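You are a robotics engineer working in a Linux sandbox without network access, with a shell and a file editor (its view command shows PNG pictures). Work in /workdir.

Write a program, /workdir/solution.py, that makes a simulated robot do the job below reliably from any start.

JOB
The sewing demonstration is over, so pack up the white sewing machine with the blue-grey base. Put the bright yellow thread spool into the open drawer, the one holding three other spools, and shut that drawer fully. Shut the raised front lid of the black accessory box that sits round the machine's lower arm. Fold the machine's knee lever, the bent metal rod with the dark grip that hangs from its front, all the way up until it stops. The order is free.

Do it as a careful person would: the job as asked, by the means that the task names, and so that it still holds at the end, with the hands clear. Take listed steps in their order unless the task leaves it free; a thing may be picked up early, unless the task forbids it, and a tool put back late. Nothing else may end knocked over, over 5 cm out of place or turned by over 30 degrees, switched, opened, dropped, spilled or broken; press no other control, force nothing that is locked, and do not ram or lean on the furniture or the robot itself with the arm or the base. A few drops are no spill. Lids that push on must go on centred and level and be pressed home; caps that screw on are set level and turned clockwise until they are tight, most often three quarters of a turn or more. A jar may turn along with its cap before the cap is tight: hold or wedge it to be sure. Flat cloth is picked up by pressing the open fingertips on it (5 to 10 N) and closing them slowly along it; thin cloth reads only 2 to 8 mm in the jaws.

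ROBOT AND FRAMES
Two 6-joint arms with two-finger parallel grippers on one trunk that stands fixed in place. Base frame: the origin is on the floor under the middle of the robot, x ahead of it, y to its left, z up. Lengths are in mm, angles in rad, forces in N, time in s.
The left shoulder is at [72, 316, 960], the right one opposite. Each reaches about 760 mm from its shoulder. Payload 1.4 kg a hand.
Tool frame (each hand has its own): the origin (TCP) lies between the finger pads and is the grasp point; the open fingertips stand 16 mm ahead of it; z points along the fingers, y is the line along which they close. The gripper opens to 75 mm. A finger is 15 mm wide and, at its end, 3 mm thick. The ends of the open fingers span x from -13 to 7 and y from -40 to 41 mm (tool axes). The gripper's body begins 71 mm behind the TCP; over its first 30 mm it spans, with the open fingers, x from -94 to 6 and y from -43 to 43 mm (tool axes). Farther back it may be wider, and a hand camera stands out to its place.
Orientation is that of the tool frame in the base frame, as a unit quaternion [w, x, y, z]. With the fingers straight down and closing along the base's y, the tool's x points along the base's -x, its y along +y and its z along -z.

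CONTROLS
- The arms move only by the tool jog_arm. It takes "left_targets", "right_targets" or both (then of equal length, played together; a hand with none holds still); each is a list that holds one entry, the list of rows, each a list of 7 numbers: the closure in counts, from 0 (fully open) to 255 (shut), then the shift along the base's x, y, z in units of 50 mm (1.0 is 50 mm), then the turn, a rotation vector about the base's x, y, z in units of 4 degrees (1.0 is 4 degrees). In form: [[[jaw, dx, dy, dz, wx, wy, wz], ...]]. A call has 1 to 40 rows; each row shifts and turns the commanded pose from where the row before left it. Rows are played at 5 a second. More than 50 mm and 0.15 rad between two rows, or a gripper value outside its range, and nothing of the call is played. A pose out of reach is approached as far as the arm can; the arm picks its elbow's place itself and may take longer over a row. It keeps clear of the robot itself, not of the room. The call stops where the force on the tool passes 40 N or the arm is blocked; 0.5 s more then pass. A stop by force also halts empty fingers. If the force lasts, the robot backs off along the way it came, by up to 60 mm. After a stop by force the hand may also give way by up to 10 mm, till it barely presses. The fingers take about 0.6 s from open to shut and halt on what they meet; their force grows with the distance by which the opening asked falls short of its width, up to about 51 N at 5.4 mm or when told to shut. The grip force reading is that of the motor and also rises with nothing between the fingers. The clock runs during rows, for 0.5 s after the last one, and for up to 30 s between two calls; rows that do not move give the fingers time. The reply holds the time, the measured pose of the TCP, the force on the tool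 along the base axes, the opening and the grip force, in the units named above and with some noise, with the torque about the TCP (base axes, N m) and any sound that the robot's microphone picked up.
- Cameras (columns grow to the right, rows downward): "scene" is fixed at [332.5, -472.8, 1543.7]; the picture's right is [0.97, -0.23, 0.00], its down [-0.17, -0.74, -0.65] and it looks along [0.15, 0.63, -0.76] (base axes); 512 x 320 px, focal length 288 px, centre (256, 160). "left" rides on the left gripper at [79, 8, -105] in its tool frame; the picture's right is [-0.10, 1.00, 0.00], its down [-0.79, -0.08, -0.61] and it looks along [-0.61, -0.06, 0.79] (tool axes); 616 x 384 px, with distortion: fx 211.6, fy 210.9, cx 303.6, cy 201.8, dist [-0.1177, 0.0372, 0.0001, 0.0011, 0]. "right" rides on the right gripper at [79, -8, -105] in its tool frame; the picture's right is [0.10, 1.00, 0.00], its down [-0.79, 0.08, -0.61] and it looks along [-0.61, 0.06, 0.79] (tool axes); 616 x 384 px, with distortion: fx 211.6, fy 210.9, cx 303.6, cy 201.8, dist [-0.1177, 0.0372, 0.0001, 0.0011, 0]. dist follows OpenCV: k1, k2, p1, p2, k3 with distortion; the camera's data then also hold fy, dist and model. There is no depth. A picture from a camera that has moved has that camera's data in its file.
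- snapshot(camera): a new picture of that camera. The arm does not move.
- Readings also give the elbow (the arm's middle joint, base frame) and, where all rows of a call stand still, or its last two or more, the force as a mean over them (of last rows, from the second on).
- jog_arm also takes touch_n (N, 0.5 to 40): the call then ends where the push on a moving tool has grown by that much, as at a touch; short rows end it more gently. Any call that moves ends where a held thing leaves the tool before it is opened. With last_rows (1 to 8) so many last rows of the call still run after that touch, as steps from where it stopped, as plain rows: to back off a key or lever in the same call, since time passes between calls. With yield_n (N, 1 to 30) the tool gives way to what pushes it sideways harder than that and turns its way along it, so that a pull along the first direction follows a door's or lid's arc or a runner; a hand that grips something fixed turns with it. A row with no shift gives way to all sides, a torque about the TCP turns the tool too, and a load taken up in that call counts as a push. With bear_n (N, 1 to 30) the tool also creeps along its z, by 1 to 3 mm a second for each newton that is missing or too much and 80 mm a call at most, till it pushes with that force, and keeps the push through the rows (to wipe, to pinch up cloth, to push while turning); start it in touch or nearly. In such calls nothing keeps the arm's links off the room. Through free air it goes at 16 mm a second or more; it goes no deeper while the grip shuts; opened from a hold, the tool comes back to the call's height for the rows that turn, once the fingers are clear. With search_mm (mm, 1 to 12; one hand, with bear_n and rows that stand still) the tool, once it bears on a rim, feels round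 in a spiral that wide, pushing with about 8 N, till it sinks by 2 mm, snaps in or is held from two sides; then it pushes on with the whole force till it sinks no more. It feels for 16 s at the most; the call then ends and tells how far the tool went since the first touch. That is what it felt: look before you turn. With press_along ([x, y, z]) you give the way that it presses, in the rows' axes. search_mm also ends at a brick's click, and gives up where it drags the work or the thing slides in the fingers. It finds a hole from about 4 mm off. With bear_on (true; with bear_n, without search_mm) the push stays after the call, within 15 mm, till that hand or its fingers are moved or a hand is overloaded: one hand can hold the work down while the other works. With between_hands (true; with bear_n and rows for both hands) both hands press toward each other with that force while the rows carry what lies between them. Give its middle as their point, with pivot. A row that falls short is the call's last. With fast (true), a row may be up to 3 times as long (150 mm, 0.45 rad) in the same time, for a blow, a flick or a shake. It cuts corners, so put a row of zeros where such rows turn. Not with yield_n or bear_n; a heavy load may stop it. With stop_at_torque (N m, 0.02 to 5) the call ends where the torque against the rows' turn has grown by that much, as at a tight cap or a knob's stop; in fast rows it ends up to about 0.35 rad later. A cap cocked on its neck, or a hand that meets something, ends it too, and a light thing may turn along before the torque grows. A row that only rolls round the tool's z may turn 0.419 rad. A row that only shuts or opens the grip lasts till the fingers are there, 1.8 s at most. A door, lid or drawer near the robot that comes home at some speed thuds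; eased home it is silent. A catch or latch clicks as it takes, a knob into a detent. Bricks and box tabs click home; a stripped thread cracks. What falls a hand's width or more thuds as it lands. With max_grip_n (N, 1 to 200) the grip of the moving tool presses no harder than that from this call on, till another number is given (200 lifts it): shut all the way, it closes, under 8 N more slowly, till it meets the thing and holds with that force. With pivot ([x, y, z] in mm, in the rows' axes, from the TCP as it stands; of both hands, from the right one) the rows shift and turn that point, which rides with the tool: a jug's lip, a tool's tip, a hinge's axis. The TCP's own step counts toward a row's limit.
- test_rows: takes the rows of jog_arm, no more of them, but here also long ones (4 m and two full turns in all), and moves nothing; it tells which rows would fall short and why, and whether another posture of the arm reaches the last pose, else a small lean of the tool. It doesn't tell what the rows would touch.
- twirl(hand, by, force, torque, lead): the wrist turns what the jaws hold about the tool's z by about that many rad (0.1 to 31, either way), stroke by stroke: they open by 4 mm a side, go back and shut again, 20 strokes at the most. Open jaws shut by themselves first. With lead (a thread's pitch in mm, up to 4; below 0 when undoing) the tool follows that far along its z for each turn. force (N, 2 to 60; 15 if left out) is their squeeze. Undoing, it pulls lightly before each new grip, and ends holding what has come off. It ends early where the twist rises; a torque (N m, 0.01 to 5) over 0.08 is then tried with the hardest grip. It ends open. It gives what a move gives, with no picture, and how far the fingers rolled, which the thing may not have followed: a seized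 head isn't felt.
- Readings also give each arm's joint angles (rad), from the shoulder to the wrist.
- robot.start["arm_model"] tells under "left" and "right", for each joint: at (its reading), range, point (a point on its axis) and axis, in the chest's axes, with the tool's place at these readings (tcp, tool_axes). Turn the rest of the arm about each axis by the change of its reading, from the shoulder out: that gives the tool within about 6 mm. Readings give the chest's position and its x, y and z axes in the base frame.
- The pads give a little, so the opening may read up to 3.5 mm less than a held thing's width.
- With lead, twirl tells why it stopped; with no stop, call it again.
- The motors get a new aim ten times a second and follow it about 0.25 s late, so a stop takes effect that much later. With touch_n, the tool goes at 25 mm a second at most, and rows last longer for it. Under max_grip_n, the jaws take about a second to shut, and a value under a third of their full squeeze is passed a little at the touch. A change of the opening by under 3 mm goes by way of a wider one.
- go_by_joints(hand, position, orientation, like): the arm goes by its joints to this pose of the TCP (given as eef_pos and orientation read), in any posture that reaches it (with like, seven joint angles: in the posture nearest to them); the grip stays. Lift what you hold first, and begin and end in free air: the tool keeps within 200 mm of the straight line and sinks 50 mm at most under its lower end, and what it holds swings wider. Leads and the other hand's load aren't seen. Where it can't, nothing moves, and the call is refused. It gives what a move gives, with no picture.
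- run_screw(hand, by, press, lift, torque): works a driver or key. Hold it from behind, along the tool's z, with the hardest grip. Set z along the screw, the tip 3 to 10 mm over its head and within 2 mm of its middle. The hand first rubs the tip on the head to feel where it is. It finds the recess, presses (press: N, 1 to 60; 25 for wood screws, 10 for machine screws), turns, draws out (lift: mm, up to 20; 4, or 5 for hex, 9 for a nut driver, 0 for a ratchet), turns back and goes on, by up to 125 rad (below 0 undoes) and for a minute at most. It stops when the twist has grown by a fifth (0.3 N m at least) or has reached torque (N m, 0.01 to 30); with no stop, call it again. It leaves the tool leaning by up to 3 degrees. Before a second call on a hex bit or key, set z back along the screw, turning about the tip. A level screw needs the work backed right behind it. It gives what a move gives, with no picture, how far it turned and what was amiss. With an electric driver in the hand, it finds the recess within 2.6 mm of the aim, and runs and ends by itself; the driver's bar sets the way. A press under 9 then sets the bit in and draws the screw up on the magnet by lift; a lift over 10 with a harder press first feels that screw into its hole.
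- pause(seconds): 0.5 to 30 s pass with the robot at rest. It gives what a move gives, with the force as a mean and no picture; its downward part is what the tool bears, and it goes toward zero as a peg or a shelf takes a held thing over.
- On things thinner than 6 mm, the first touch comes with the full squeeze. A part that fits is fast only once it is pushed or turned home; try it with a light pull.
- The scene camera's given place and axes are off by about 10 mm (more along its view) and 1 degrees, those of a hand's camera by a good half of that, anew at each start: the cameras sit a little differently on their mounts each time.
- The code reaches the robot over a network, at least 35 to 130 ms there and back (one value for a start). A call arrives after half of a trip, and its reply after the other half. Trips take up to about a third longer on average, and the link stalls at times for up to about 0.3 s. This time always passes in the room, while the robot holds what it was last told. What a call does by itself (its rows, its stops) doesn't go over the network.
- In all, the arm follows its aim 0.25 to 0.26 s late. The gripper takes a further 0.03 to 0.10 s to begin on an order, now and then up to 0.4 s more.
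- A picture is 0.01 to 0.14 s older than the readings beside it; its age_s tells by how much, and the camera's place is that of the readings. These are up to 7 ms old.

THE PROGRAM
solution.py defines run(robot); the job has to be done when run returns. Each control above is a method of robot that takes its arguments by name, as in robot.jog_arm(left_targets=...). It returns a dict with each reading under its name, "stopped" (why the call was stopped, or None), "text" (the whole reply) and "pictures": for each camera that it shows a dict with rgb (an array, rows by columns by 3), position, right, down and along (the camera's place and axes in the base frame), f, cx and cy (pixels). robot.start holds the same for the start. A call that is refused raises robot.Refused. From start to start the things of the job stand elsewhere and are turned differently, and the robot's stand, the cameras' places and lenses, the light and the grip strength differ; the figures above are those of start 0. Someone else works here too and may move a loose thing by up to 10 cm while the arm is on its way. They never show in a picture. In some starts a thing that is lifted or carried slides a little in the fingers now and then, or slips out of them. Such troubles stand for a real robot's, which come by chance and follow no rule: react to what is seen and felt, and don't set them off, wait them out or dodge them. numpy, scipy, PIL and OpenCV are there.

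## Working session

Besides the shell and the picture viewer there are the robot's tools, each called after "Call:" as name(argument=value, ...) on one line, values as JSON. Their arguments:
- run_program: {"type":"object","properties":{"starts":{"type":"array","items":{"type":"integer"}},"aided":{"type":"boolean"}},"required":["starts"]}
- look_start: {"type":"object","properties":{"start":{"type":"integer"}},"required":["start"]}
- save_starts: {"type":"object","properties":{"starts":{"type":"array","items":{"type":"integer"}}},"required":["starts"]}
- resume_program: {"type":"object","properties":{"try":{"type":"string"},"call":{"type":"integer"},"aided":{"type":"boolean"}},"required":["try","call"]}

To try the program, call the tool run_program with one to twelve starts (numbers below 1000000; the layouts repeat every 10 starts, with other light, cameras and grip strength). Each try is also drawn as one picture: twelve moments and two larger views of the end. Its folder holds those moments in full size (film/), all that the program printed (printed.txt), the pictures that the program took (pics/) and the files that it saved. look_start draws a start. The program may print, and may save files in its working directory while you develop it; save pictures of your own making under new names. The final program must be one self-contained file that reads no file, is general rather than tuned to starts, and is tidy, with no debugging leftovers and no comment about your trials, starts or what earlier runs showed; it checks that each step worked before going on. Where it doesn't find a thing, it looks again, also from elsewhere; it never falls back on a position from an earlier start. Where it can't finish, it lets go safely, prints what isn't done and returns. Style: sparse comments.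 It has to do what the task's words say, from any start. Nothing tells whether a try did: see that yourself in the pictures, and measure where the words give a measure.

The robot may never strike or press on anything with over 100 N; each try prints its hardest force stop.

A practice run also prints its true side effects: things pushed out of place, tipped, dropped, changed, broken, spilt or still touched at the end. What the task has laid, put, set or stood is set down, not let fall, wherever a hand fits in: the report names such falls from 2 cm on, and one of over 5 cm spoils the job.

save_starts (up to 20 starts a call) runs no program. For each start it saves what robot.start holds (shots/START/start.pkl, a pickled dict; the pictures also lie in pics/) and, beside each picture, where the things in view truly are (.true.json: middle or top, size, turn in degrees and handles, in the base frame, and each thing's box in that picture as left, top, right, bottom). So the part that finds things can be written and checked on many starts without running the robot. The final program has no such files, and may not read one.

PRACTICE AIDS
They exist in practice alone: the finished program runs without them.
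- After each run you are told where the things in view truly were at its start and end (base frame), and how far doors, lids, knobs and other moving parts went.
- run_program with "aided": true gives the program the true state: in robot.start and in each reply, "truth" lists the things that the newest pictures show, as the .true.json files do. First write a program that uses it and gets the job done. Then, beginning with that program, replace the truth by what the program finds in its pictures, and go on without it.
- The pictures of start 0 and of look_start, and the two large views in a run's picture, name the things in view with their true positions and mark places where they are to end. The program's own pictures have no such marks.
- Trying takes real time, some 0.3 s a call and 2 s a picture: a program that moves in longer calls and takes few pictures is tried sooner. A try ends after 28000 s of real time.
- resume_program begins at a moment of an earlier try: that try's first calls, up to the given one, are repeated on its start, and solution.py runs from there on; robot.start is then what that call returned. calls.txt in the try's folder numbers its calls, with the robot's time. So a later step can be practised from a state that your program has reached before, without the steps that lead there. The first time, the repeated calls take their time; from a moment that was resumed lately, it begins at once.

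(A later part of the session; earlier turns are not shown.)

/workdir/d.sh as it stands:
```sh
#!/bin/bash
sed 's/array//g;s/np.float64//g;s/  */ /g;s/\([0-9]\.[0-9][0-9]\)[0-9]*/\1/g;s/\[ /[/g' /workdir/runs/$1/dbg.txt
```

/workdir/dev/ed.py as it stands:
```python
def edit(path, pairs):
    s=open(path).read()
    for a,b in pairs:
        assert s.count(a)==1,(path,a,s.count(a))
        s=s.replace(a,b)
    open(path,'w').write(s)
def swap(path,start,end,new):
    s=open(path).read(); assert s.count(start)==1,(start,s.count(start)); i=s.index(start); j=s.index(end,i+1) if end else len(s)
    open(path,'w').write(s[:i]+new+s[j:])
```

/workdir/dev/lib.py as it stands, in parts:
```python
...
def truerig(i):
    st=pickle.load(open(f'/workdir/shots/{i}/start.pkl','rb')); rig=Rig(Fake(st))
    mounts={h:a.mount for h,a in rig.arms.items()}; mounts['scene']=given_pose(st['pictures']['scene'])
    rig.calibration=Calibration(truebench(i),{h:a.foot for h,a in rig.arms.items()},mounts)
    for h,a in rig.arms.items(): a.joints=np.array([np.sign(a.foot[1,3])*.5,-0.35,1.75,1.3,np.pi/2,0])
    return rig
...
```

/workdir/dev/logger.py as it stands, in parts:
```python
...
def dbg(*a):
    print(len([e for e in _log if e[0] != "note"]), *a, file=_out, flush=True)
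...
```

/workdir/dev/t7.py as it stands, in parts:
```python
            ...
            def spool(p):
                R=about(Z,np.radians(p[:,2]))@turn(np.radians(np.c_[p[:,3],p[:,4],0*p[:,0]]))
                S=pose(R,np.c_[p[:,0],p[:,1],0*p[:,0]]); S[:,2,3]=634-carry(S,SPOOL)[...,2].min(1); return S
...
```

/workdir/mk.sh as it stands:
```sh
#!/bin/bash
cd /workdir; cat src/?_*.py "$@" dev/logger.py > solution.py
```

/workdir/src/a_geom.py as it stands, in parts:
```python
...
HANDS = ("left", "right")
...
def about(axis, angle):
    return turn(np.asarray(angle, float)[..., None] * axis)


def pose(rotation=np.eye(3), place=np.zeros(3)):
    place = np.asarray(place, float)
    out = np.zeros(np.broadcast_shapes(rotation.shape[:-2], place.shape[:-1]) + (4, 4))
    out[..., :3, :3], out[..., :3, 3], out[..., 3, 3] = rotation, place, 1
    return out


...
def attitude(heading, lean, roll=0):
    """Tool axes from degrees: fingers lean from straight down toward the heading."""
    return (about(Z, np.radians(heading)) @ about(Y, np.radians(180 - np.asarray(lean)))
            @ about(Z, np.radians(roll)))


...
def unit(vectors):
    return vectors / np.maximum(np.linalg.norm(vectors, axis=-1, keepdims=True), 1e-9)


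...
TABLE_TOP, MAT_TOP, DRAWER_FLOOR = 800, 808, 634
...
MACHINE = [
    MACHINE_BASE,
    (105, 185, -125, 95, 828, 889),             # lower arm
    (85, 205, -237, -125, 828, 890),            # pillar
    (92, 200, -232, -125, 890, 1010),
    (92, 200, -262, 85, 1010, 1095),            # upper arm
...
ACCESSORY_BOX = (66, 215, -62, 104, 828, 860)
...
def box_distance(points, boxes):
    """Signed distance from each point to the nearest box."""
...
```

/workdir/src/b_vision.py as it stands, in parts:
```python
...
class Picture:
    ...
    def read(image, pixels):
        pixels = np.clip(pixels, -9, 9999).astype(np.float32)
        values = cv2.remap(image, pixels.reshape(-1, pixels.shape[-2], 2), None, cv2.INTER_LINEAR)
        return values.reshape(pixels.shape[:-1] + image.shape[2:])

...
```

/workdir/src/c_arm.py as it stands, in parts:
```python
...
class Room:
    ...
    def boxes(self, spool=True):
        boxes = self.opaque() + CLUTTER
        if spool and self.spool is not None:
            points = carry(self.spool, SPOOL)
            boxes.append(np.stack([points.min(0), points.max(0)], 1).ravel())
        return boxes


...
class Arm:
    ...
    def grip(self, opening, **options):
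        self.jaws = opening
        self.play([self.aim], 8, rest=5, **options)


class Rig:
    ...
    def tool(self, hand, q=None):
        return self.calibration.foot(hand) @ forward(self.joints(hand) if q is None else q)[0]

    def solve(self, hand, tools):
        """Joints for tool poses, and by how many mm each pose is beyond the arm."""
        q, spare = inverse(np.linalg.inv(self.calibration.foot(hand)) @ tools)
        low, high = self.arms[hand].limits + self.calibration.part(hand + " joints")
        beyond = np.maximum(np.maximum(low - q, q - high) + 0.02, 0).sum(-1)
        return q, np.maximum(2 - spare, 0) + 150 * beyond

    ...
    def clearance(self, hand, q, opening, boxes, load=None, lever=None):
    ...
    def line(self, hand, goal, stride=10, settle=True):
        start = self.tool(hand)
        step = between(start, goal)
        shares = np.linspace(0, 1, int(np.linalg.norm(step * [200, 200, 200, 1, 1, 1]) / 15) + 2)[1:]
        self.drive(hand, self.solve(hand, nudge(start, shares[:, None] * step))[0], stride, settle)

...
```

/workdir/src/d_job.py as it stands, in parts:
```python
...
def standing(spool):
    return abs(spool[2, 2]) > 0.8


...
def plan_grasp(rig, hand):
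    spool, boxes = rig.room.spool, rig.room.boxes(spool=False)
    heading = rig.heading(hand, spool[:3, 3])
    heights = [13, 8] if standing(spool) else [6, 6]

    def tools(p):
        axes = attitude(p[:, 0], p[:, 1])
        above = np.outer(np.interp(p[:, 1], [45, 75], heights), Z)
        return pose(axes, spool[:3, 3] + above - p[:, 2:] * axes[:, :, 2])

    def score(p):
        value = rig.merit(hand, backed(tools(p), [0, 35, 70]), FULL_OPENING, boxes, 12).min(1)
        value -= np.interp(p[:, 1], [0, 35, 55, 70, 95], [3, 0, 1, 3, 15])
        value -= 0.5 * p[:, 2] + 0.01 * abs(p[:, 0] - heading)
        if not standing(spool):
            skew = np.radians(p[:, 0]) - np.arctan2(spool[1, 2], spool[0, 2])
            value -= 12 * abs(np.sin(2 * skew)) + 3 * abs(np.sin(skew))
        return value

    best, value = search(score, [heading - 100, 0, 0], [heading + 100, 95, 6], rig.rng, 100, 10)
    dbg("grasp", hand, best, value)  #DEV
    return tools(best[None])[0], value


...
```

```bash
cd /workdir && cat > q.sh <<'E'
#!/bin/bash
for r in runs/$1*; do r=${r#runs/}; echo == $r $(./d.sh $r | grep "FAILED\|SLID\|unseen\|!!" | grep -v "None {'heard\|None {'sound" | cut -c1-160) lower $(./d.sh $r | grep lower | python3 -c "
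import sys,re,numpy as np
print(*['%.0f'%np.linalg.norm([float(x) for x in re.findall(r'\[([^]]*)\]',l)[1].split()]) for l in sys.stdin])") set $(./d.sh $r | grep "setting .*tilt" | tail -1 | sed 's/.*\]//') $(./d.sh $r | grep " sight " | tail -1 | cut -d' ' -f2-); [ -n "$2" ] && echo $(./d.sh $r | grep "press\|gap\|lever angle" | sed 's/^[0-9]* //;s/press //'); done
E
chmod +x q.sh; ./q.sh 015 1
```

```text
== 015_start101 lower 1 1 1 1 1 4 1 1 set 5.52 tilt 20.87 sight [-68.8 14.9 660.7] [0. 0. 1.] 5.02
0.9/-1/4 2.1/0/4 2.4/0/4 3.4/-1/4 5.0/2/4 5.9/2/4 7.1/-1/4 8.4/1/3 9.2/1/3 9.7/5/4 9.7/5/5 10.0/11/6 drawer gap 0.11 2.7/-0/12 3.8/0/14 6.4/-0/14 6.8/1/17 6.8/1/20 lid gap 1.41 lever angle 0.5 0.40 0.10 2.2/-0/5 4.8/4/7 5.1/6/10 5.4/6/14 lever angle 80.25 0.33 0.11
== 015_start107 lower 1 1 1 1 1 2 1 1 set 7.37 tilt 15.36 sight [-47.1 -15.7 661.2] [0. 0. 1.] -3.16
1.3/1/7 1.4/-0/8 3.3/1/7 4.9/-0/7 5.9/-1/7 6.2/-0/7 7.9/1/7 9.8/-2/6 10.1/-2/6 10.4/1/7 11.7/-0/7 11.8/-0/8 12.4/6/8 12.5/9/9 12.5/8/10 12.5/10/11 drawer gap 1.46 0.9/0/14 3.1/0/15 6.4/1/14 6.6/1/17 6.9/1/20 lid gap 1.46 lever angle 0.5 0.39 0.11 0.2/1/4 0.4/1/7 0.8/2/11 1.1/3/14 lever angle 80.0 0.36 0.10
== 015_start109 lower 2 2 1 4 5 1 7 2 set 11.49 tilt 8.15 sight [-72.5 34.8 661.7] [0. 0. 1.] 0.21
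1.5/4/5 1.6/3/6 1.8/3/6 3.0/3/6 4.1/3/6 5.7/4/5 5.8/3/6 7.6/2/5 8.1/5/6 9.3/1/6 10.1/4/6 10.3/6/7 10.4/8/8 10.4/8/9 10.5/7/9 10.6/11/10 drawer gap -0.35 1.7/-1/11 3.0/-1/12 3.3/-0/15 lid gap 2.69 lever angle 0.25 0.37 0.11 4.0/2/8 4.3/0/12 4.6/2/15 5.2/4/19 lever angle 79.75 0.31 0.11
== 015_start200 lower 1 1 1 0 0 1 0 2 set 13.99 tilt 0.00 sight [-90.6 69.2 657.8] [0. 0. 1.] -2.36
0.1/1/13 2.0/1/12 2.4/0/12 4.0/1/12 4.6/0/12 5.2/1/13 5.9/1/13 8.1/1/12 8.7/1/12 9.4/1/12 11.0/0/12 11.6/0/12 12.2/1/13 13.4/1/12 14.1/1/13 15.8/1/12 16.3/0/13 17.7/0/12 17.8/0/13 19.7/1/12 20.0/1/13 20.1/2/14 20.2/4/15 20.3/3/15 20.4/4/16 20.4/4/17 20.5/5/18 20.5/4/19 20.6/5/20 20.8/6/21 20.9/6/22 drawer gap -4.95 2.0/1/9 3.1/1/11 5.4/1/12 5.8/2/14 6.1/3/17 lid gap 1.00 lever angle 1.0 0.25 0.06 2.4/0/24 5.7/1/25 9.5/1/25 11.6/1/27 14.3/1/28 15.0/1/31 15.2/2/35 lever angle 80.0 0.20 0.09
== 015_start203 lower 1 1 1 3 2 2 1 3 set 13.99 tilt 0.01 sight [-82.7 76.7 658.4] [0. 0. 1.] -3.53
1.9/1/13 2.5/1/13 3.1/1/14 3.5/1/14 5.4/2/13 5.9/1/14 7.4/2/13 7.8/1/14 9.5/1/13 9.6/1/14 10.6/2/14 12.0/1/14 13.2/2/14 13.4/2/14 15.3/1/13 16.0/2/14 18.3/1/12 19.3/1/12 19.9/1/13 20.6/1/13 21.5/2/13 22.2/2/14 23.0/2/14 23.1/2/15 23.1/3/16 23.3/4/16 23.3/4/17 23.4/4/18 23.5/4/19 23.6/4/20 24.0/5/21 24.2/6/22 24.2/6/23 drawer gap -6.22 1.9/0/12 4.6/1/12 6.6/1/13 8.4/2/15 8.3/2/18 lid gap 2.38 lever angle 0.5 0.25 0.07 2.5/1/20 6.0/1/21 9.1/1/22 10.6/2/24 14.1/2/25 16.1/1/27 19.2/3/28 21.5/1/29 22.0/4/33 22.8/3/36 lever angle 80.0 0.22 0.09
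== 015_start205 lower 1 1 1 1 1 1 0 0 set 4.46 tilt 22.00 sight [-67.6 18.1 661. ] [0. 0. 1.] 5.59
1.2/1/5 2.2/1/5 2.7/1/5 4.6/-1/4 5.4/1/5 6.8/0/4 7.4/0/5 8.0/1/5 9.4/1/5 10.4/0/5 11.2/2/5 11.2/4/6 11.3/8/7 11.4/11/8 drawer gap 0.57 2.7/0/11 4.3/1/12 4.7/1/15 lid gap 2.02 lever angle 0.5 0.38 0.11 3.3/-1/3 5.3/1/5 5.5/3/9 5.8/2/12 6.5/5/16 lever angle 80.0 0.33 0.10
```

```bash
cd /workdir/dev; cp -r ../src src_v015; cat > t34.py <<'E'
import lib
from lib import *
lib.dbg=lambda *a:0
for i in map(int,sys.argv[2:]):
    rig=truerig(i); rig.room.drawer=-100; print('layout',i)
    for x in (-5,20,45,80,120):
        o=[]
        for y in (-30,40,110,150,190,230,280):
            top=MAT_TOP if x>5 and y<252 else TABLE_TOP
            if box_distance(np.array([x,y,840.]),MACHINE+[ACCESSORY_BOX,(63,230,-255,97,808,860)])<18: o.append('     --     '); continue
            rig.room.spool=pose(place=[x,y,top+25]) if sys.argv[1]=='s' else pose(attitude(float(sys.argv[1]),86.5),[x,y,top+16])
            r={h:plan_grasp(rig,h) for h in HANDS}; h=max(HANDS,key=lambda h:r[h][1])
            g,v=r[h]; q,b=rig.solve(h,g)
            o.append('%s%3.0f c%3.0f b%2.0f'%(h[0],np.degrees(np.arccos(-g[2,2])),rig.clearance(h,q,75,rig.room.boxes(spool=False)),min(b,99)))
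        print('%4d'%x,' | '.join(o))
E
(python3 t34.py s 5 2 > /tmp/a.txt &  python3 t34.py s 4 6 > /tmp/b.txt; wait); cat /tmp/a.txt /tmp/b.txt; (python3 t34.py 0 5 2 > /tmp/a.txt &  python3 t34.py 60 5 4 > /tmp/b.txt; wait); cat /tmp/a.txt /tmp/b.txt
```

```text
layout 5
  -5 r 44 c 14 b 0 | r 46 c 14 b 0 | r 51 c 13 b 0 | r 54 c 13 b 0 | r 59 c 13 b 0 | l 61 c 17 b 0 | l 55 c 17 b 0
  20 r 51 c 14 b 0 | r 55 c 13 b 0 | r 60 c 12 b 0 | r 62 c 13 b 0 | r 67 c 22 b 0 | l 70 c 22 b 0 | l 63 c 13 b 0
  45 r 59 c  2 b 0 | r 69 c -2 b 0 | r 75 c  5 b 0 | r 73 c  6 b 0 | r 76 c 22 b 0 | l 80 c 21 b 0 | l 71 c 12 b 0
  80      --      |      --      |      --      | r 89 c -5 b 0 | r 89 c 10 b15 | l 89 c 12 b21 | l 88 c-10 b 6
 120      --      |      --      |      --      | r 90 c-11 b39 | r 90 c  2 b52 | l 90 c  4 b58 | l 90 c-10 b43
layout 2
  -5 l 49 c 14 b 0 | l 42 c 13 b 0 | l 36 c 13 b 0 | l 35 c 13 b 0 | l 35 c 13 b 0 | l 35 c 14 b 0 | l 35 c 13 b 0
  20 r 58 c 12 b 0 | l 50 c 12 b 0 | l 43 c 21 b 0 | l 40 c 20 b 0 | l 39 c 21 b 0 | l 38 c 21 b 0 | l 38 c 13 b 0
  45 r 63 c  3 b 0 | l 70 c -2 b 0 | l 51 c 13 b 0 | l 49 c 12 b 0 | l 45 c 22 b 0 | l 44 c 22 b 0 | l 44 c 14 b 0
  80      --      |      --      |      --      | l 56 c  3 b 0 | l 55 c 22 b 0 | l 53 c 21 b 0 | l 60 c 12 b 0
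 120      --      |      --      |      --      | l 65 c -4 b 0 | l 64 c  1 b 0 | l 62 c  4 b 0 | l 71 c-16 b 0
layout 4
  -5 r 43 c 13 b 0 | r 40 c 13 b 0 | l 35 c 12 b 0 | l 35 c 13 b 0 | l 35 c 13 b 0 | l 35 c 13 b 0 | l 35 c 21 b 0
  20 r 51 c 12 b 0 | r 48 c 12 b 0 | l 35 c 12 b 0 | l 35 c 21 b 0 | l 35 c 21 b 0 | l 35 c 21 b 0 | l 35 c 15 b 0
  45 r 61 c  4 b 0 | l 42 c -3 b 0 | l 35 c 16 b 0 | l 35 c 21 b 0 | l 35 c 21 b 0 | l 35 c 21 b 0 | l 35 c 12 b 0
  80      --      |      --      |      --      | l 42 c 12 b 0 | l 35 c 21 b 0 | l 36 c 21 b 0 | l 38 c 12 b 0
 120      --      |      --      |      --      | l 47 c 12 b 0 | l 43 c 16 b 0 | l 43 c 19 b 0 | l 37 c  1 b 0
layout 6
  -5 l 35 c 12 b 0 | l 35 c 12 b 0 | l 35 c 13 b 0 | l 35 c 13 b 0 | l 35 c 13 b 0 | l 35 c 16 b 0 | l 35 c 21 b 0
  20 l 40 c 12 b 0 | l 48 c 12 b 0 | l 35 c 21 b 0 | l 35 c 21 b 0 | l 35 c 21 b 0 | l 35 c 21 b 0 | l 35 c 13 b 0
  45 l 63 c  4 b 0 | l 41 c -2 b 0 | l 35 c 17 b 0 | l 35 c 15 b 0 | l 35 c 21 b 0 | l 35 c 21 b 0 | l 35 c 13 b 0
  80      --      |      --      |      --      | l 42 c 12 b 0 | l 39 c 21 b 0 | l 38 c 21 b 0 | l 35 c 12 b 0
 120      --      |      --      |      --      | l 53 c 12 b 0 | l 43 c 22 b 0 | l 43 c 22 b 0 | l 42 c -0 b 0
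layout 5
  -5 r 43 c  5 b 0 | r 46 c  2 b 0 | r 70 c  2 b 0 | r 70 c  2 b 0 | r 70 c  2 b 0 | l 60 c 11 b 0 | l 54 c 10 b 0
  20 r 70 c 10 b 0 | r 70 c 10 b 0 | r 70 c 10 b 0 | r 70 c 10 b 0 | r 73 c 11 b 0 | l 78 c 12 b 0 | l 70 c  2 b 0
  45 r 70 c  2 b 0 | r 70 c  2 b 0 | r 71 c  9 b 0 | r 75 c  8 b 0 | r 81 c 13 b 0 | l 82 c 13 b 0 | l 79 c  4 b 0
  80      --      |      --      |      --      | r 89 c -4 b 4 | r 88 c 12 b16 | l 89 c 14 b22 | l 88 c -5 b 9
 120      --      |      --      |      --      | r 89 c-11 b41 | r 89 c  8 b53 | l 90 c 12 b59 | l 89 c-15 b45
layout 2
  -5 r 52 c  3 b 0 | l 42 c  5 b 0 | l 38 c  1 b 0 | l 36 c  6 b 0 | l 36 c  6 b 0 | l 36 c  6 b 0 | l 36 c  6 b 0
  20 r 70 c 10 b 0 | l 70 c 10 b 0 | l 70 c 10 b 0 | l 70 c 10 b 0 | l 70 c 10 b 0 | l 69 c 10 b 0 | l 70 c  2 b 0
  45 l 70 c  2 b 0 | l 70 c  2 b 0 | l 70 c 11 b 0 | l 70 c  7 b 0 | l 70 c 10 b 0 | l 70 c 10 b 0 | l 70 c  2 b 0
  80      --      |      --      |      --      | l 68 c  1 b 0 | l 70 c 10 b 0 | l 70 c 10 b 0 | l 53 c  2 b 0
 120      --      |      --      |      --      | l 80 c-13 b 0 | l 64 c-12 b 0 | l 62 c -8 b 0 | l 66 c-20 b 0
layout 5
  -5 r 70 c  2 b 0 | r 70 c  2 b 0 | r 70 c  3 b 0 | r 71 c  2 b 0 | r 75 c  3 b 0 | l 59 c 11 b 0 | l 70 c 10 b 0
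  20 r 70 c 11 b 0 | r 69 c 11 b 0 | r 75 c 11 b 0 | r 77 c 12 b 0 | l 79 c 12 b 0 | l 71 c 10 b 0 | l 70 c  2 b 0
  45 r 69 c  2 b 0 | r 70 c  2 b 0 | r 78 c 12 b 0 | r 79 c 12 b 0 | r 79 c 12 b 0 | l 81 c 13 b 0 | l 75 c  3 b 0
  80      --      |      --      |      --      | r 90 c -5 b 4 | r 89 c 12 b16 | l 89 c 15 b22 | l 88 c-11 b 7
 120      --      |      --      |      --      | r 89 c -9 b41 | r 90 c  6 b53 | l 90 c 10 b59 | l 89 c-17 b45
layout 4
  -5 r 70 c  2 b 0 | l 70 c  2 b 0 | r 70 c  2 b 0 | r 70 c  2 b 0 | r 70 c  2 b 0 | l 36 c 10 b 0 | r 66 c  9 b 0
  20 r 70 c 11 b 0 | r 70 c 11 b 0 | r 70 c 10 b 0 | l 35 c 10 b 0 | r 69 c 10 b 0 | r 68 c 10 b 0 | r 68 c  8 b 0
  45 r 57 c -8 b 0 | l 45 c -4 b 0 | r 70 c 10 b 0 | r 70 c 10 b 0 | l 35 c 10 b 0 | l 55 c 11 b 0 | l 34 c  4 b 0
  80      --      |      --      |      --      | l 51 c  3 b 0 | l 35 c 10 b 0 | l 35 c 10 b 0 | l 42 c  4 b 0
 120      --      |      --      |      --      | l 51 c  3 b 0 | l 38 c  9 b 0 | l 37 c 10 b 0 | l 38 c -3 b 0
```

```bash
cd /workdir/dev; python3 - <<'E'
exec(open('ed.py').read())
edit('../src/d_job.py',[("""    heights = [13, 8] if standing(spool) else [6, 6]
""","""    heights, enough = ([13, 8], 12) if standing(spool) else ([6, 6], 7)
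"""),("FULL_OPENING, boxes, 12).min(1)\n        value -= np.interp(p[:, 1], [0, 35","FULL_OPENING, boxes, enough).min(1)\n        value -= np.interp(p[:, 1], [0, 35")])
E
cat > inject1.py <<'E'

_count = {"find": 0, "pick": 0}
_find, _pick = find_spool, pick_spool
def find_spool(rig):
    _find(rig)
    _count["find"] += 1
    if _count["find"] == 1:
        rig.room.spool[1, 3] += -90 if rig.room.spool[1, 3] > 150 else 80
        dbg("INJECT belief", rig.room.spool[:3, 3])
def pick_spool(rig, hand):
    _pick(rig, hand)
    _count["pick"] += 1
    if _count["pick"] == 1:
        arm = rig.arms[hand]
        t = rig.tool(hand)
        ax = unit(t[:3, 2] * [1, 1, 0])
        rig.line(hand, pose(about(ax, 0.7) @ t[:3, :3], t[:3, 3] + 22 * Z), settle=False)
        arm.grip(70); arm.grip(0)
        dbg("INJECT drop")
E
cd ..; ./mk.sh dev/inject1.py
```

```text
(no output)
```

Call:
run_program(starts=[300,302,304,307])

```text
start 300: the program ran to its end; ended at 407 s after 201 calls; force stops 0; side effects: none; picture: runs/016_start300/film.png
truly, at the start (base frame, mm): thread spool middle [436.0, 347.0, 833.0], turned 179.0 degrees; notions drawer top [523.0, 213.0, 634.0], turned -45.0 degrees; notions drawer middle [520.0, 210.0, 665.0], slid to 150.0 (shut 0.0, open 270.0); accessory box front lid middle [548.0, 268.0, 875.0], turned to 100.0 degrees (shut 0.0, open 100.0); folding knee lever arm middle [688.0, 91.0, 851.0], turned to -0.0 degrees (shut 0.0, open 80.0); blind stitch box lid middle [162.0, 664.0, 917.0], turned -45.0 degrees; buttonhole kit box lid middle [138.0, 685.0, 864.0], turned -45.0 degrees; lamp holder middle [317.0, 659.0, 850.0], turned -45.0 degrees; safety glasses middle [389.0, 565.0, 818.0], turned -142.0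 degrees; needle bar middle [284.0, 796.0, 942.0], slid to 0.1 (shut -2.0, open 27.0); wrench socket middle [438.0, 631.0, 824.0], turned -45.0 degrees; wrench socket middle [452.0, 616.0, 824.0], turned -45.0 degrees; leather offcut middle [481.0, 431.0, 812.0], turned -45.0 degrees; wrench socket middle [464.0, 628.0, 824.0], turned -45.0 degrees; wrench socket middle [476.0, 640.0, 824.0], turned -45.0 degrees; socket holder middle [467.0, 660.0, 812.0], turned -45.0 degrees
truly, at the end (base frame, mm): notions drawer middle [626.0, 316.0, 665.0], slid to -0.0 (shut 0.0, open 270.0); accessory box front lid middle [567.0, 288.0, 863.0], turned to -0.0 degrees (shut 0.0, open 100.0); folding knee lever arm middle [711.0, 117.0, 893.0], turned to 80.0 degrees (shut 0.0, open 80.0); thread take-up lever middle [546.0, 333.0, 1061.0], slid to 0.1 (shut -2.0, open 30.0); thread tension dial middle [550.0, 386.0, 1045.0], turned to 90.0 degrees (shut 0.0, open 180.0); clamp lamp shade middle [439.0, 486.0, 1264.0], turned to 0.0 degrees (shut -30.0, open 30.0); needle bar middle [582.0, 354.0, 953.0], slid to 0.1 (shut -2.0, open 28.0); leather offcut middle [481.0, 432.0, 812.0], turned -45.0 degrees; leather patch middle [483.0, 431.0, 809.0], turned -45.0 degrees; presser foot middle [589.0, 363.0, 918.0], slid to -0.0 (shut 0.0, open 12.0); safety glasses middle [389.0, 565.0, 818.0], turned -142.0 degrees; blind stitch box lid middle [162.0, 664.0, 917.0], turned -45.0 degrees; bobbin cover lid middle [617.0, 318.0, 889.0], turned to -0.0 degrees (shut 0.0, open 110.0); stitch width slider middle [645.0, 210.0, 1033.0], slid to 0.0 (shut 0.0, open 62.0); lamp holder middle [317.0, 659.0, 850.0], turned -45.0 degrees; accessory box middle [608.0, 328.0, 842.0], turned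 -45.0 degrees
truly, parts that move: notions drawer slides from 0 (shut) to 270 (open) mm: 150 at the start, -0 to 262 on the way, -0 at the end; accessory box front lid turns from 0 (shut) to 100 (open) degrees: 100 at the start, -0 to 100 on the way, -0 at the end; folding knee lever arm turns from 0 (shut) to 80 (open) degrees: -0 at the start, -0 to 80 on the way, 80 at the end; needle bar slides from -2 (shut) to 27 (open) mm: 0.1 at the start, 0.1 to 0.1 on the way, 0.1 at the end; thread take-up lever slides from -2 (shut) to 30 (open) mm: 0.1 at the start, 0.1 to 0.1 on the way, 0.1 at the end; thread tension dial turns from 0 (shut) to 180 (open) degrees: 90 at the start, 90 to 90 on the way, 90 at the end; clamp lamp shade turns from -30 (shut) to 30 (open) degrees: 0 at the start, 0 to 0 on the way, 0 at the end; needle bar slides from -2 (shut) to 28 (open) mm: 0.1 at the start, 0.1 to 0.1 on the way, 0.1 at the end

start 302: the program ran to its end; ended at 583 s after 281 calls; force stops 0; side effects: spool yellow on the floor; picture: runs/016_start302/film.png
truly, at the start (base frame, mm): thread spool middle [699.0, 173.0, 833.0], turned 154.0 degrees; notions drawer top [670.0, 31.0, 634.0], turned -90.0 degrees; notions drawer middle [666.0, 31.0, 665.0], slid to 150.0 (shut 0.0, open 270.0); accessory box front lid middle [727.0, 51.0, 875.0], turned to 100.0 degrees (shut 0.0, open 100.0); folding knee lever arm middle [701.0, -172.0, 851.0], turned to -0.0 degrees (shut 0.0, open 80.0); knee lever middle [556.0, -172.0, 657.0], turned to -0.0 degrees (shut 0.0, open 12.0); leather strap middle [580.0, -565.0, 801.0], turned -86.0 degrees; repair ticket middle [734.0, -385.0, 801.0], its own corners [[682.0, -353.0, 800.0], [687.0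, -423.0, 800.0], [787.0, -416.0, 800.0], [782.0, -346.0, 800.0]], 100% lying open; tape measure middle [620.0, 120.0, 667.0], turned -80.0 degrees; leather strap middle [575.0, -625.0, 801.0], turned -95.0 degrees; leather offcut middle [795.0, 215.0, 812.0], turned -90.0 degrees; leather patch middle [796.0, 213.0, 809.0], turned -90.0 degrees; full bobbin middle [710.0, -578.0, 809.0], turned -90.0 degrees; button thread spool middle [670.0, -64.0, 656.0], turned -90.0 degrees; leather tab middle [560.0, -685.0, 801.0], turned -83.0 degrees; button thread spool middle [650.0, 40.0, 656.0], turned -90.0 degrees
truly, at the end (base frame, mm): notions drawer middle [816.0, 31.0, 665.0], slid to -0.0 (shut 0.0, open 270.0); accessory box front lid middle [753.0, 52.0, 863.0], turned to -0.0 degrees (shut 0.0, open 100.0); folding knee lever arm middle [734.0, -172.0, 893.0], turned to 80.0 degrees (shut 0.0, open 80.0); knee lever middle [518.0, -171.0, 1001.0], turned to -0.0 degrees (shut 0.0, open 12.0)
truly, parts that move: notions drawer slides from 0 (shut) to 270 (open) mm: 150 at the start, -0 to 245.2 on the way, -0 at the end; accessory box front lid turns from 0 (shut) to 100 (open) degrees: 100 at the start, -0 to 100 on the way, -0 at the end; folding knee lever arm turns from 0 (shut) to 80 (open) degrees: -0 at the start, -0 to 80 on the way, 80 at the end; knee lever turns from 0 (shut) to 12 (open) degrees: -0 at the start, -0 to -0 on the way, -0 at the end; hand wheel turns from 0 (shut) to 360 (open) degrees: 0 at the start, 0 to 0 on the way, 0 at the end; thread tension dial turns from 0 (shut) to 180 (open) degrees: 90 at the start, 90 to 90 on the way, 90 at the end; needle bar slides from -2 (shut) to 28 (open) mm: 0.1 at the start, 0.1 to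 0.1 on the way, 0.1 at the end; presser foot slides from 0 (shut) to 12 (open) mm: -0 at the start, -0 to -0 on the way, -0 at the end
Not done: putting the spool into the drawer (the yellow spool is nowhere to be seen).

start 304: the program ran to its end; ended at 480 s after 228 calls; force stops 0; side effects: none; picture: runs/016_start304/film.png
truly, at the start (base frame, mm): thread spool middle [556.0, 130.0, 833.0], turned 55.0 degrees; notions drawer top [593.0, 71.0, 634.0], turned -45.0 degrees; notions drawer middle [590.0, 68.0, 665.0], slid to 150.0 (shut 0.0, open 270.0); accessory box front lid middle [619.0, 126.0, 875.0], turned to 100.0 degrees (shut 0.0, open 100.0); folding knee lever arm middle [758.0, -51.0, 851.0], turned to -0.0 degrees (shut 0.0, open 80.0); safety glasses middle [460.0, 423.0, 818.0], turned -142.0 degrees; lamp holder middle [387.0, 518.0, 850.0], turned -45.0 degrees; leather offcut middle [552.0, 290.0, 812.0], turned -45.0 degrees; blind stitch box lid middle [233.0, 523.0, 917.0], turned -45.0 degrees; leather patch middle [554.0, 289.0, 809.0], turned -45.0 degrees; buttonhole kit box lid middle [209.0, 544.0, 864.0], turned -45.0 degrees; wrench socket middle [506.0, 515.0, 824.0], turned -45.0 degrees; wrench socket middle [518.0, 527.0, 824.0], turned -45.0 degrees; socket holder middle [538.0, 518.0, 812.0], turned -45.0 degrees; wrench socket middle [530.0, 538.0, 824.0], turned -45.0 degrees; wrench socket middle [541.0, 550.0, 824.0], turned -45.0 degrees
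truly, at the end (base frame, mm): notions drawer middle [696.0, 175.0, 665.0], slid to -0.0 (shut 0.0, open 270.0); accessory box front lid middle [641.0, 144.0, 863.0], turned to -0.0 degrees (shut 0.0, open 100.0); folding knee lever arm middle [781.0, -25.0, 893.0], turned to 80.0 degrees (shut 0.0, open 80.0); blind stitch box lid middle [233.0, 523.0, 917.0], turned -45.0 degrees; blind stitch box middle [233.0, 523.0, 912.0], turned -45.0 degrees; buttonhole kit box lid middle [209.0, 544.0, 864.0], turned -45.0 degrees; buttonhole kit box middle [209.0, 544.0, 859.0], turned -45.0 degrees; lamp holder middle [387.0, 518.0, 850.0], turned -45.0 degrees; safety glasses middle [460.0, 423.0, 818.0], turned -142.0 degrees; sealed foot pack middle [441.0, 679.0, 891.0], turned -45.0 degrees; divided tub middle [74.0, 711.0, 872.0], turned -45.0 degrees; clamp lamp shade middle [510.0, 344.0, 1264.0], turned to 0.0 degrees (shut -30.0, open 30.0); wrench socket middle [495.0, 503.0, 824.0], turned -45.0 degrees; small parts bag middle [276.0, 774.0, 880.0]; wrench socket middle [506.0, 515.0, 824.0], turned -45.0 degrees; open polythene bag middle [461.0, 697.0, 890.0]
truly, parts that move: notions drawer slides from 0 (shut) to 270 (open) mm: 150 at the start, -0 to 258.4 on the way, -0 at the end; accessory box front lid turns from 0 (shut) to 100 (open) degrees: 100 at the start, -0 to 100 on the way, -0 at the end; folding knee lever arm turns from 0 (shut) to 80 (open) degrees: -0 at the start, -0 to 80 on the way, 80 at the end; knee lever turns from 0 (shut) to 12 (open) degrees: -0 at the start, -0 to -0 on the way, -0 at the end; clamp lamp shade turns from -30 (shut) to 30 (open) degrees: 0 at the start, 0 to 0 on the way, 0 at the end; stitch width slider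 slides from 0 (shut) to 62 (open) mm: 0 at the start, 0 to 0 on the way, 0 at the end; needle bar slides from -2 (shut) to 28 (open) mm: 0.1 at the start, 0.1 to 0.1 on the way, 0.1 at the end; presser foot slides from 0 (shut) to 12 (open) mm: -0 at the start, -0 to -0 on the way, -0 at the end

start 307: the program ran to its end; ended at 424 s after 204 calls; force stops 0; side effects: none; picture: runs/016_start307/film.png
truly, at the start (base frame, mm): thread spool middle [743.0, -17.0, 833.0], turned 107.0 degrees; notions drawer top [720.0, -219.0, 634.0], turned -90.0 degrees; notions drawer middle [716.0, -219.0, 665.0], slid to 150.0 (shut 0.0, open 270.0); accessory box front lid middle [777.0, -199.0, 875.0], turned to 100.0 degrees (shut 0.0, open 100.0); folding knee lever arm middle [751.0, -422.0, 851.0], turned to -0.0 degrees (shut 0.0, open 80.0); knee lever middle [606.0, -422.0, 657.0], turned to -0.0 degrees (shut 0.0, open 12.0); tape measure middle [670.0, -130.0, 667.0], turned -80.0 degrees; button thread spool middle [710.0, -262.0, 656.0], turned -90.0 degrees; button thread spool middle [700.0, -210.0, 656.0], turned -90.0 degrees; blind stitch box middle [784.0, 355.0, 912.0], turned -90.0 degrees; blind stitch box lid middle [784.0, 355.0, 917.0], turned -90.0 degrees; buttonhole kit box lid middle [782.0, 387.0, 864.0], turned -90.0 degrees; button thread spool middle [720.0, -314.0, 656.0], turned -90.0 degrees; buttonhole kit box middle [782.0, 387.0, 859.0], turned -90.0 degrees; stitch width slider middle [804.0, -309.0, 1033.0], slid to 0.0 (shut 0.0, open 62.0)
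truly, at the end (base frame, mm): thread spool middle [908.0, -194.0, 659.0], turned 126.0 degrees; notions drawer middle [866.0, -219.0, 665.0], slid to -0.0 (shut 0.0, open 270.0); accessory box front lid middle [804.0, -198.0, 863.0], turned to -0.0 degrees (shut 0.0, open 100.0); folding knee lever arm middle [786.0, -421.0, 893.0], turned to 80.0 degrees (shut 0.0, open 80.0); knee lever middle [569.0, -421.0, 1001.0], turned to -0.0 degrees (shut 0.0, open 12.0)
truly, parts that move: notions drawer slides from 0 (shut) to 270 (open) mm: 150 at the start, 0 to 247.1 on the way, -0 at the end; accessory box front lid turns from 0 (shut) to 100 (open) degrees: 100 at the start, -0 to 100 on the way, -0 at the end; folding knee lever arm turns from 0 (shut) to 80 (open) degrees: -0 at the start, -0 to 80 on the way, 80 at the end; knee lever turns from 0 (shut) to 12 (open) degrees: -0 at the start, -0 to -0 on the way, -0 at the end; stitch width slider slides from 0 (shut) to 62 (open) mm: 0 at the start, 0 to 0 on the way, 0 at the end; hand wheel turns from 0 (shut) to 360 (open) degrees: 0 at the start, 0 to 0 on the way, 0 at the end; bobbin cover lid turns from 0 (shut) to 110 (open) degrees: -0 at the start, -0 to -0 on the way, -0 at the end; needle bar slides from -2 (shut) to 28 (open) mm: 0.1 at the start, 0.1 to 0.1 on the way, 0.1 at the end
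```

```bash
cd /workdir; ./q.sh 016; ./d.sh 016_start302 | sed -n '/STEP putting/,/STEP setting/p' | head -80; ls; wc -l src/*
```

```text
== 016_start300 64 FAILED the spool is not in the fingers lower 1 1 1 1 1 0 1 1 set 13.99 tilt 0.00 sight [-88.5 74.2 658.2] [0. 0. 1.] -2.82
== 016_start302 72 FAILED the spool is not in the fingers 96 FAILED the yellow spool is nowhere to be seen 120 FAILED the yellow spool is nowhere to be seen 145 FAILED the yellow spool is nowhere to be seen 169 FAILED the yellow spool is nowhere to be seen 193 FAILED the yellow spool is nowhere to be seen lower set 11.77 tilt 5.96 sight [26.7 141. 834.4] [0. 0. 1.] -3.81
== 016_start304 80 FAILED the spool is not in the fingers lower 1 2 1 1 1 1 0 0 set 13.30 tilt 4.60 sight [-46.9 -14. 658.5] [0. 0. 1.] -3.55
== 016_start307 73 FAILED the spool is not in the fingers lower 1 1 1 1 1 1 1 1 set 9.20 tilt 14.53 sight [-60.8 25.1 661.5] [0. 0. 1.] -1.13
38 STEP putting the spool into the drawer
39 setting left [-50.6 22.1 27.4 56.3 -11.7 -0.2] 10.63 tilt 11.27
39 setting right [-51.3 19. 24.1 56.5 -9.2 -0.1] 11.78 tilt 9.78
42 look left 0.98 moved [-0.1 -0.1 0. ] [0.5 1.2 -0.5]
42 found [29.3 141.4 833.4] [0. 0. 1.] 3.90
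42 INJECT belief [29.3 221.4 833.4]
42 grasp left [-4.9 43.6 0. ] 11.56
42 grasp right [40.1 90.5 6. ] -256.64
42 grasp left [-4.2 43.6 0. ] 11.56
45 look left 0.92 moved [-0. -0.2 -0.1] [-1.9 0.8 -0.7]
45 sight [30. 141.2 833.4] [0. 0. 1.] 0.81
45 grasp left [-13.8 46.5 0. ] 11.39
48 look left 0.91 moved [-0. 0.3 0.1] [1.6 0.6 -0.2]
48 sight [28.2 140.4 834.2] [0. 0. 1.] -4.20
56 look left 0.89 moved [0.2 -0.3 -0. ] [-2.1 -0.5 -0.3]
56 sight [26.3 142.2 834.2] [0. 0. 1.] -4.71
60 look left 0.88 moved [0.1 0. 0. ] [-0.1 -0.1 -0.7]
60 sight [26.7 141. 834.4] [0. 0. 1.] -3.81
66 look left 0.93 moved [0.1 0.2 -0. ] [0.7 -0.4 -0.8]
66 hold [-5.2 1.3 -4.1] 30.2 2.88 2.42 
69 !! 136.2 None {'heard': 'thud'}
69 INJECT drop
69 setting left [-52.1 19.5 26.4 56.6 -9.4 -0.1] 11.03 tilt 12.43
72 look left 0.86 moved [0.3 -0.3 0. ] [0.2 -0.5 -1. ]
72 FAILED the spool is not in the fingers
76 setting left [-39.3 -14.6 -1.7 54.7 -3.5 -0.1] 10.32 tilt 5.42
76 setting right [-56.8 17.2 24.1 54.4 -4.2 0. ] 11.46 tilt 5.54
79 look left 0.97 moved [-0.4 0.4 -0.1] [1.1 0.1 2. ]
82 look left 0.93 moved [-0. -0.4 0. ] [-2.1 0.3 -0.6]
85 look left 0.91 moved [0.1 0.2 0.1] [3.2 -1. 1.1]
88 look left 0.84 moved [-0.1 -0. 0.1] [-0.5 0.5 -1.1]
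91 look left 0.93 moved [0.1 -0. -0.1] [-0.8 -0.2 0.7]
94 look left 0.73 moved [-0. -0.1 0.1] [0.2 0.5 -0.3]
96 look scene 0.86 moved [0.1 0.1 -0. ] [-4.4 2. 0.4]
96 FAILED the yellow spool is nowhere to be seen
100 setting left [-38.6 -36.4 0. 54.7 0.7 -0.1] 10.09 tilt 4.74
100 setting right [-71. 40.8 54.7 54.8 -2.2 -0.1] 11.59 tilt 5.07
103 look left 0.97 moved [-0.2 0.1 -0.3] [-0.8 0.2 0.7]
106 look left 0.93 moved [0. -0.2 0. ] [-0.9 0.2 -0.5]
109 look left 0.9 moved [0.1 0.1 0.1] [2.4 -0.7 0.8]
112 look left 0.9 moved [0.2 -0.1 0.2] [-0.9 -0.8 -0.9]
115 look left 0.95 moved [0. 0.3 -0. ] [-0.2 0.6 -0.8]
118 look left 0.87 moved [0. 0.2 -0.2] [-0.3 0.4 0.8]
120 look scene 0.87 moved [0. 0.1 -0. ] [-2.1 1.4 0.1]
120 FAILED the yellow spool is nowhere to be seen
124 setting left [-49.2 21.6 25.8 56.4 -13.5 -0.2] 10.58 tilt 12.56
124 setting right [-60.4 20.3 28.9 54.4 -2.1 -0. ] 11.58 tilt 4.67
127 look left 0.97 moved [-0. -0.2 0.1] [0.1 -0.3 0.5]
130 look left 0.93 moved [-0.1 -0.2 -0. ] [-1.2 0.7 -0.3]
133 look left 0.91 moved [0.1 0.2 0.1] [2.3 -1. 0.6]
136 look left 0.89 moved [0.1 -0.2 0.2] [-1.1 -0.3 -1.3]
140 look left 0.93 moved [0.1 0.1 -0.1] [-0.4 0.1 -0.3]
143 look left 0.9 moved [-0. 0.3 -0.1] [0.5 0.8 1.1]
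145 look scene 0.87 moved [0. 0. 0.] [-1.3 1. 0.1]
145 FAILED the yellow spool is nowhere to be seen
149 setting left [-43.7 -38.7 -8.5 55.3 4.2 -0.1] 9.32 tilt 6.31
149 setting right [-51.8 -37.6 23. 56.3 -2.8 -0.1] 10.17 tilt 6.67
152 look left 0.98 moved [-0.1 -0.2 0. ] [-0.6 0.1 0.1]
155 look left 0.93 moved [-0.1 -0.2 0. ] [-1.1 0.5 -0.4]
158 look left 0.89 moved [0.1 0.2 0. ] [2.3 -1.3 0.7]
161 look left 0.89 moved [-0.1 -0.2 0.1] [-1.2 0.2 -0.8]
164 look left 0.93 moved [0.2 0.1 -0. ] [-0.2 -0.2 -0.3]
167 look left 0.87 moved [0. 0.4 -0.2] [0. 0.4 1.4]
169 look scene 0.87 moved [0. 0. 0.] [-0.9 0.8 0.1]
169 FAILED the yellow spool is nowhere to be seen
173 setting left [-39.2 -12.5 -0.1 54.6 0.2 -0.1] 10.71 tilt 4.61
173 setting right [-70.9 41.3 54.6 55.9 -1.3 -0.1] 11.77 tilt 5.96
176 look left 0.98 moved [-0.1 -0.2 0. ] [-0.4 0.1 0.1]
179 look left 0.93 moved [-0. -0.3 0.1] [-1.2 0.1 -0.5]
182 look left 0.9 moved [0. 0.2 0.1] [2.8 -0.5 0.8]
185 look left 0.89 moved [0.1 -0.3 0.1] [-1.5 -0.5 -1.3]
188 look left 0.93 moved [0.2 0.2 -0.1] [-0.1 -0.2 -0.6]
191 look left 0.88 moved [0. 0.3 -0.1] [0.1 0.1 1.3]
193 look scene 0.87 moved [0. 0. 0.] [-0.6 0.6 0.1]
193 FAILED the yellow spool is nowhere to be seen
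195 STEP setting the spool down
d.sh
dev
mk.sh
pics
q.sh
runs
s.sh
shots
solution.py
src
start0
tab.py
v
  306 src/a_geom.py
  395 src/b_vision.py
  420 src/c_arm.py
  473 src/d_job.py
 1594 total
```

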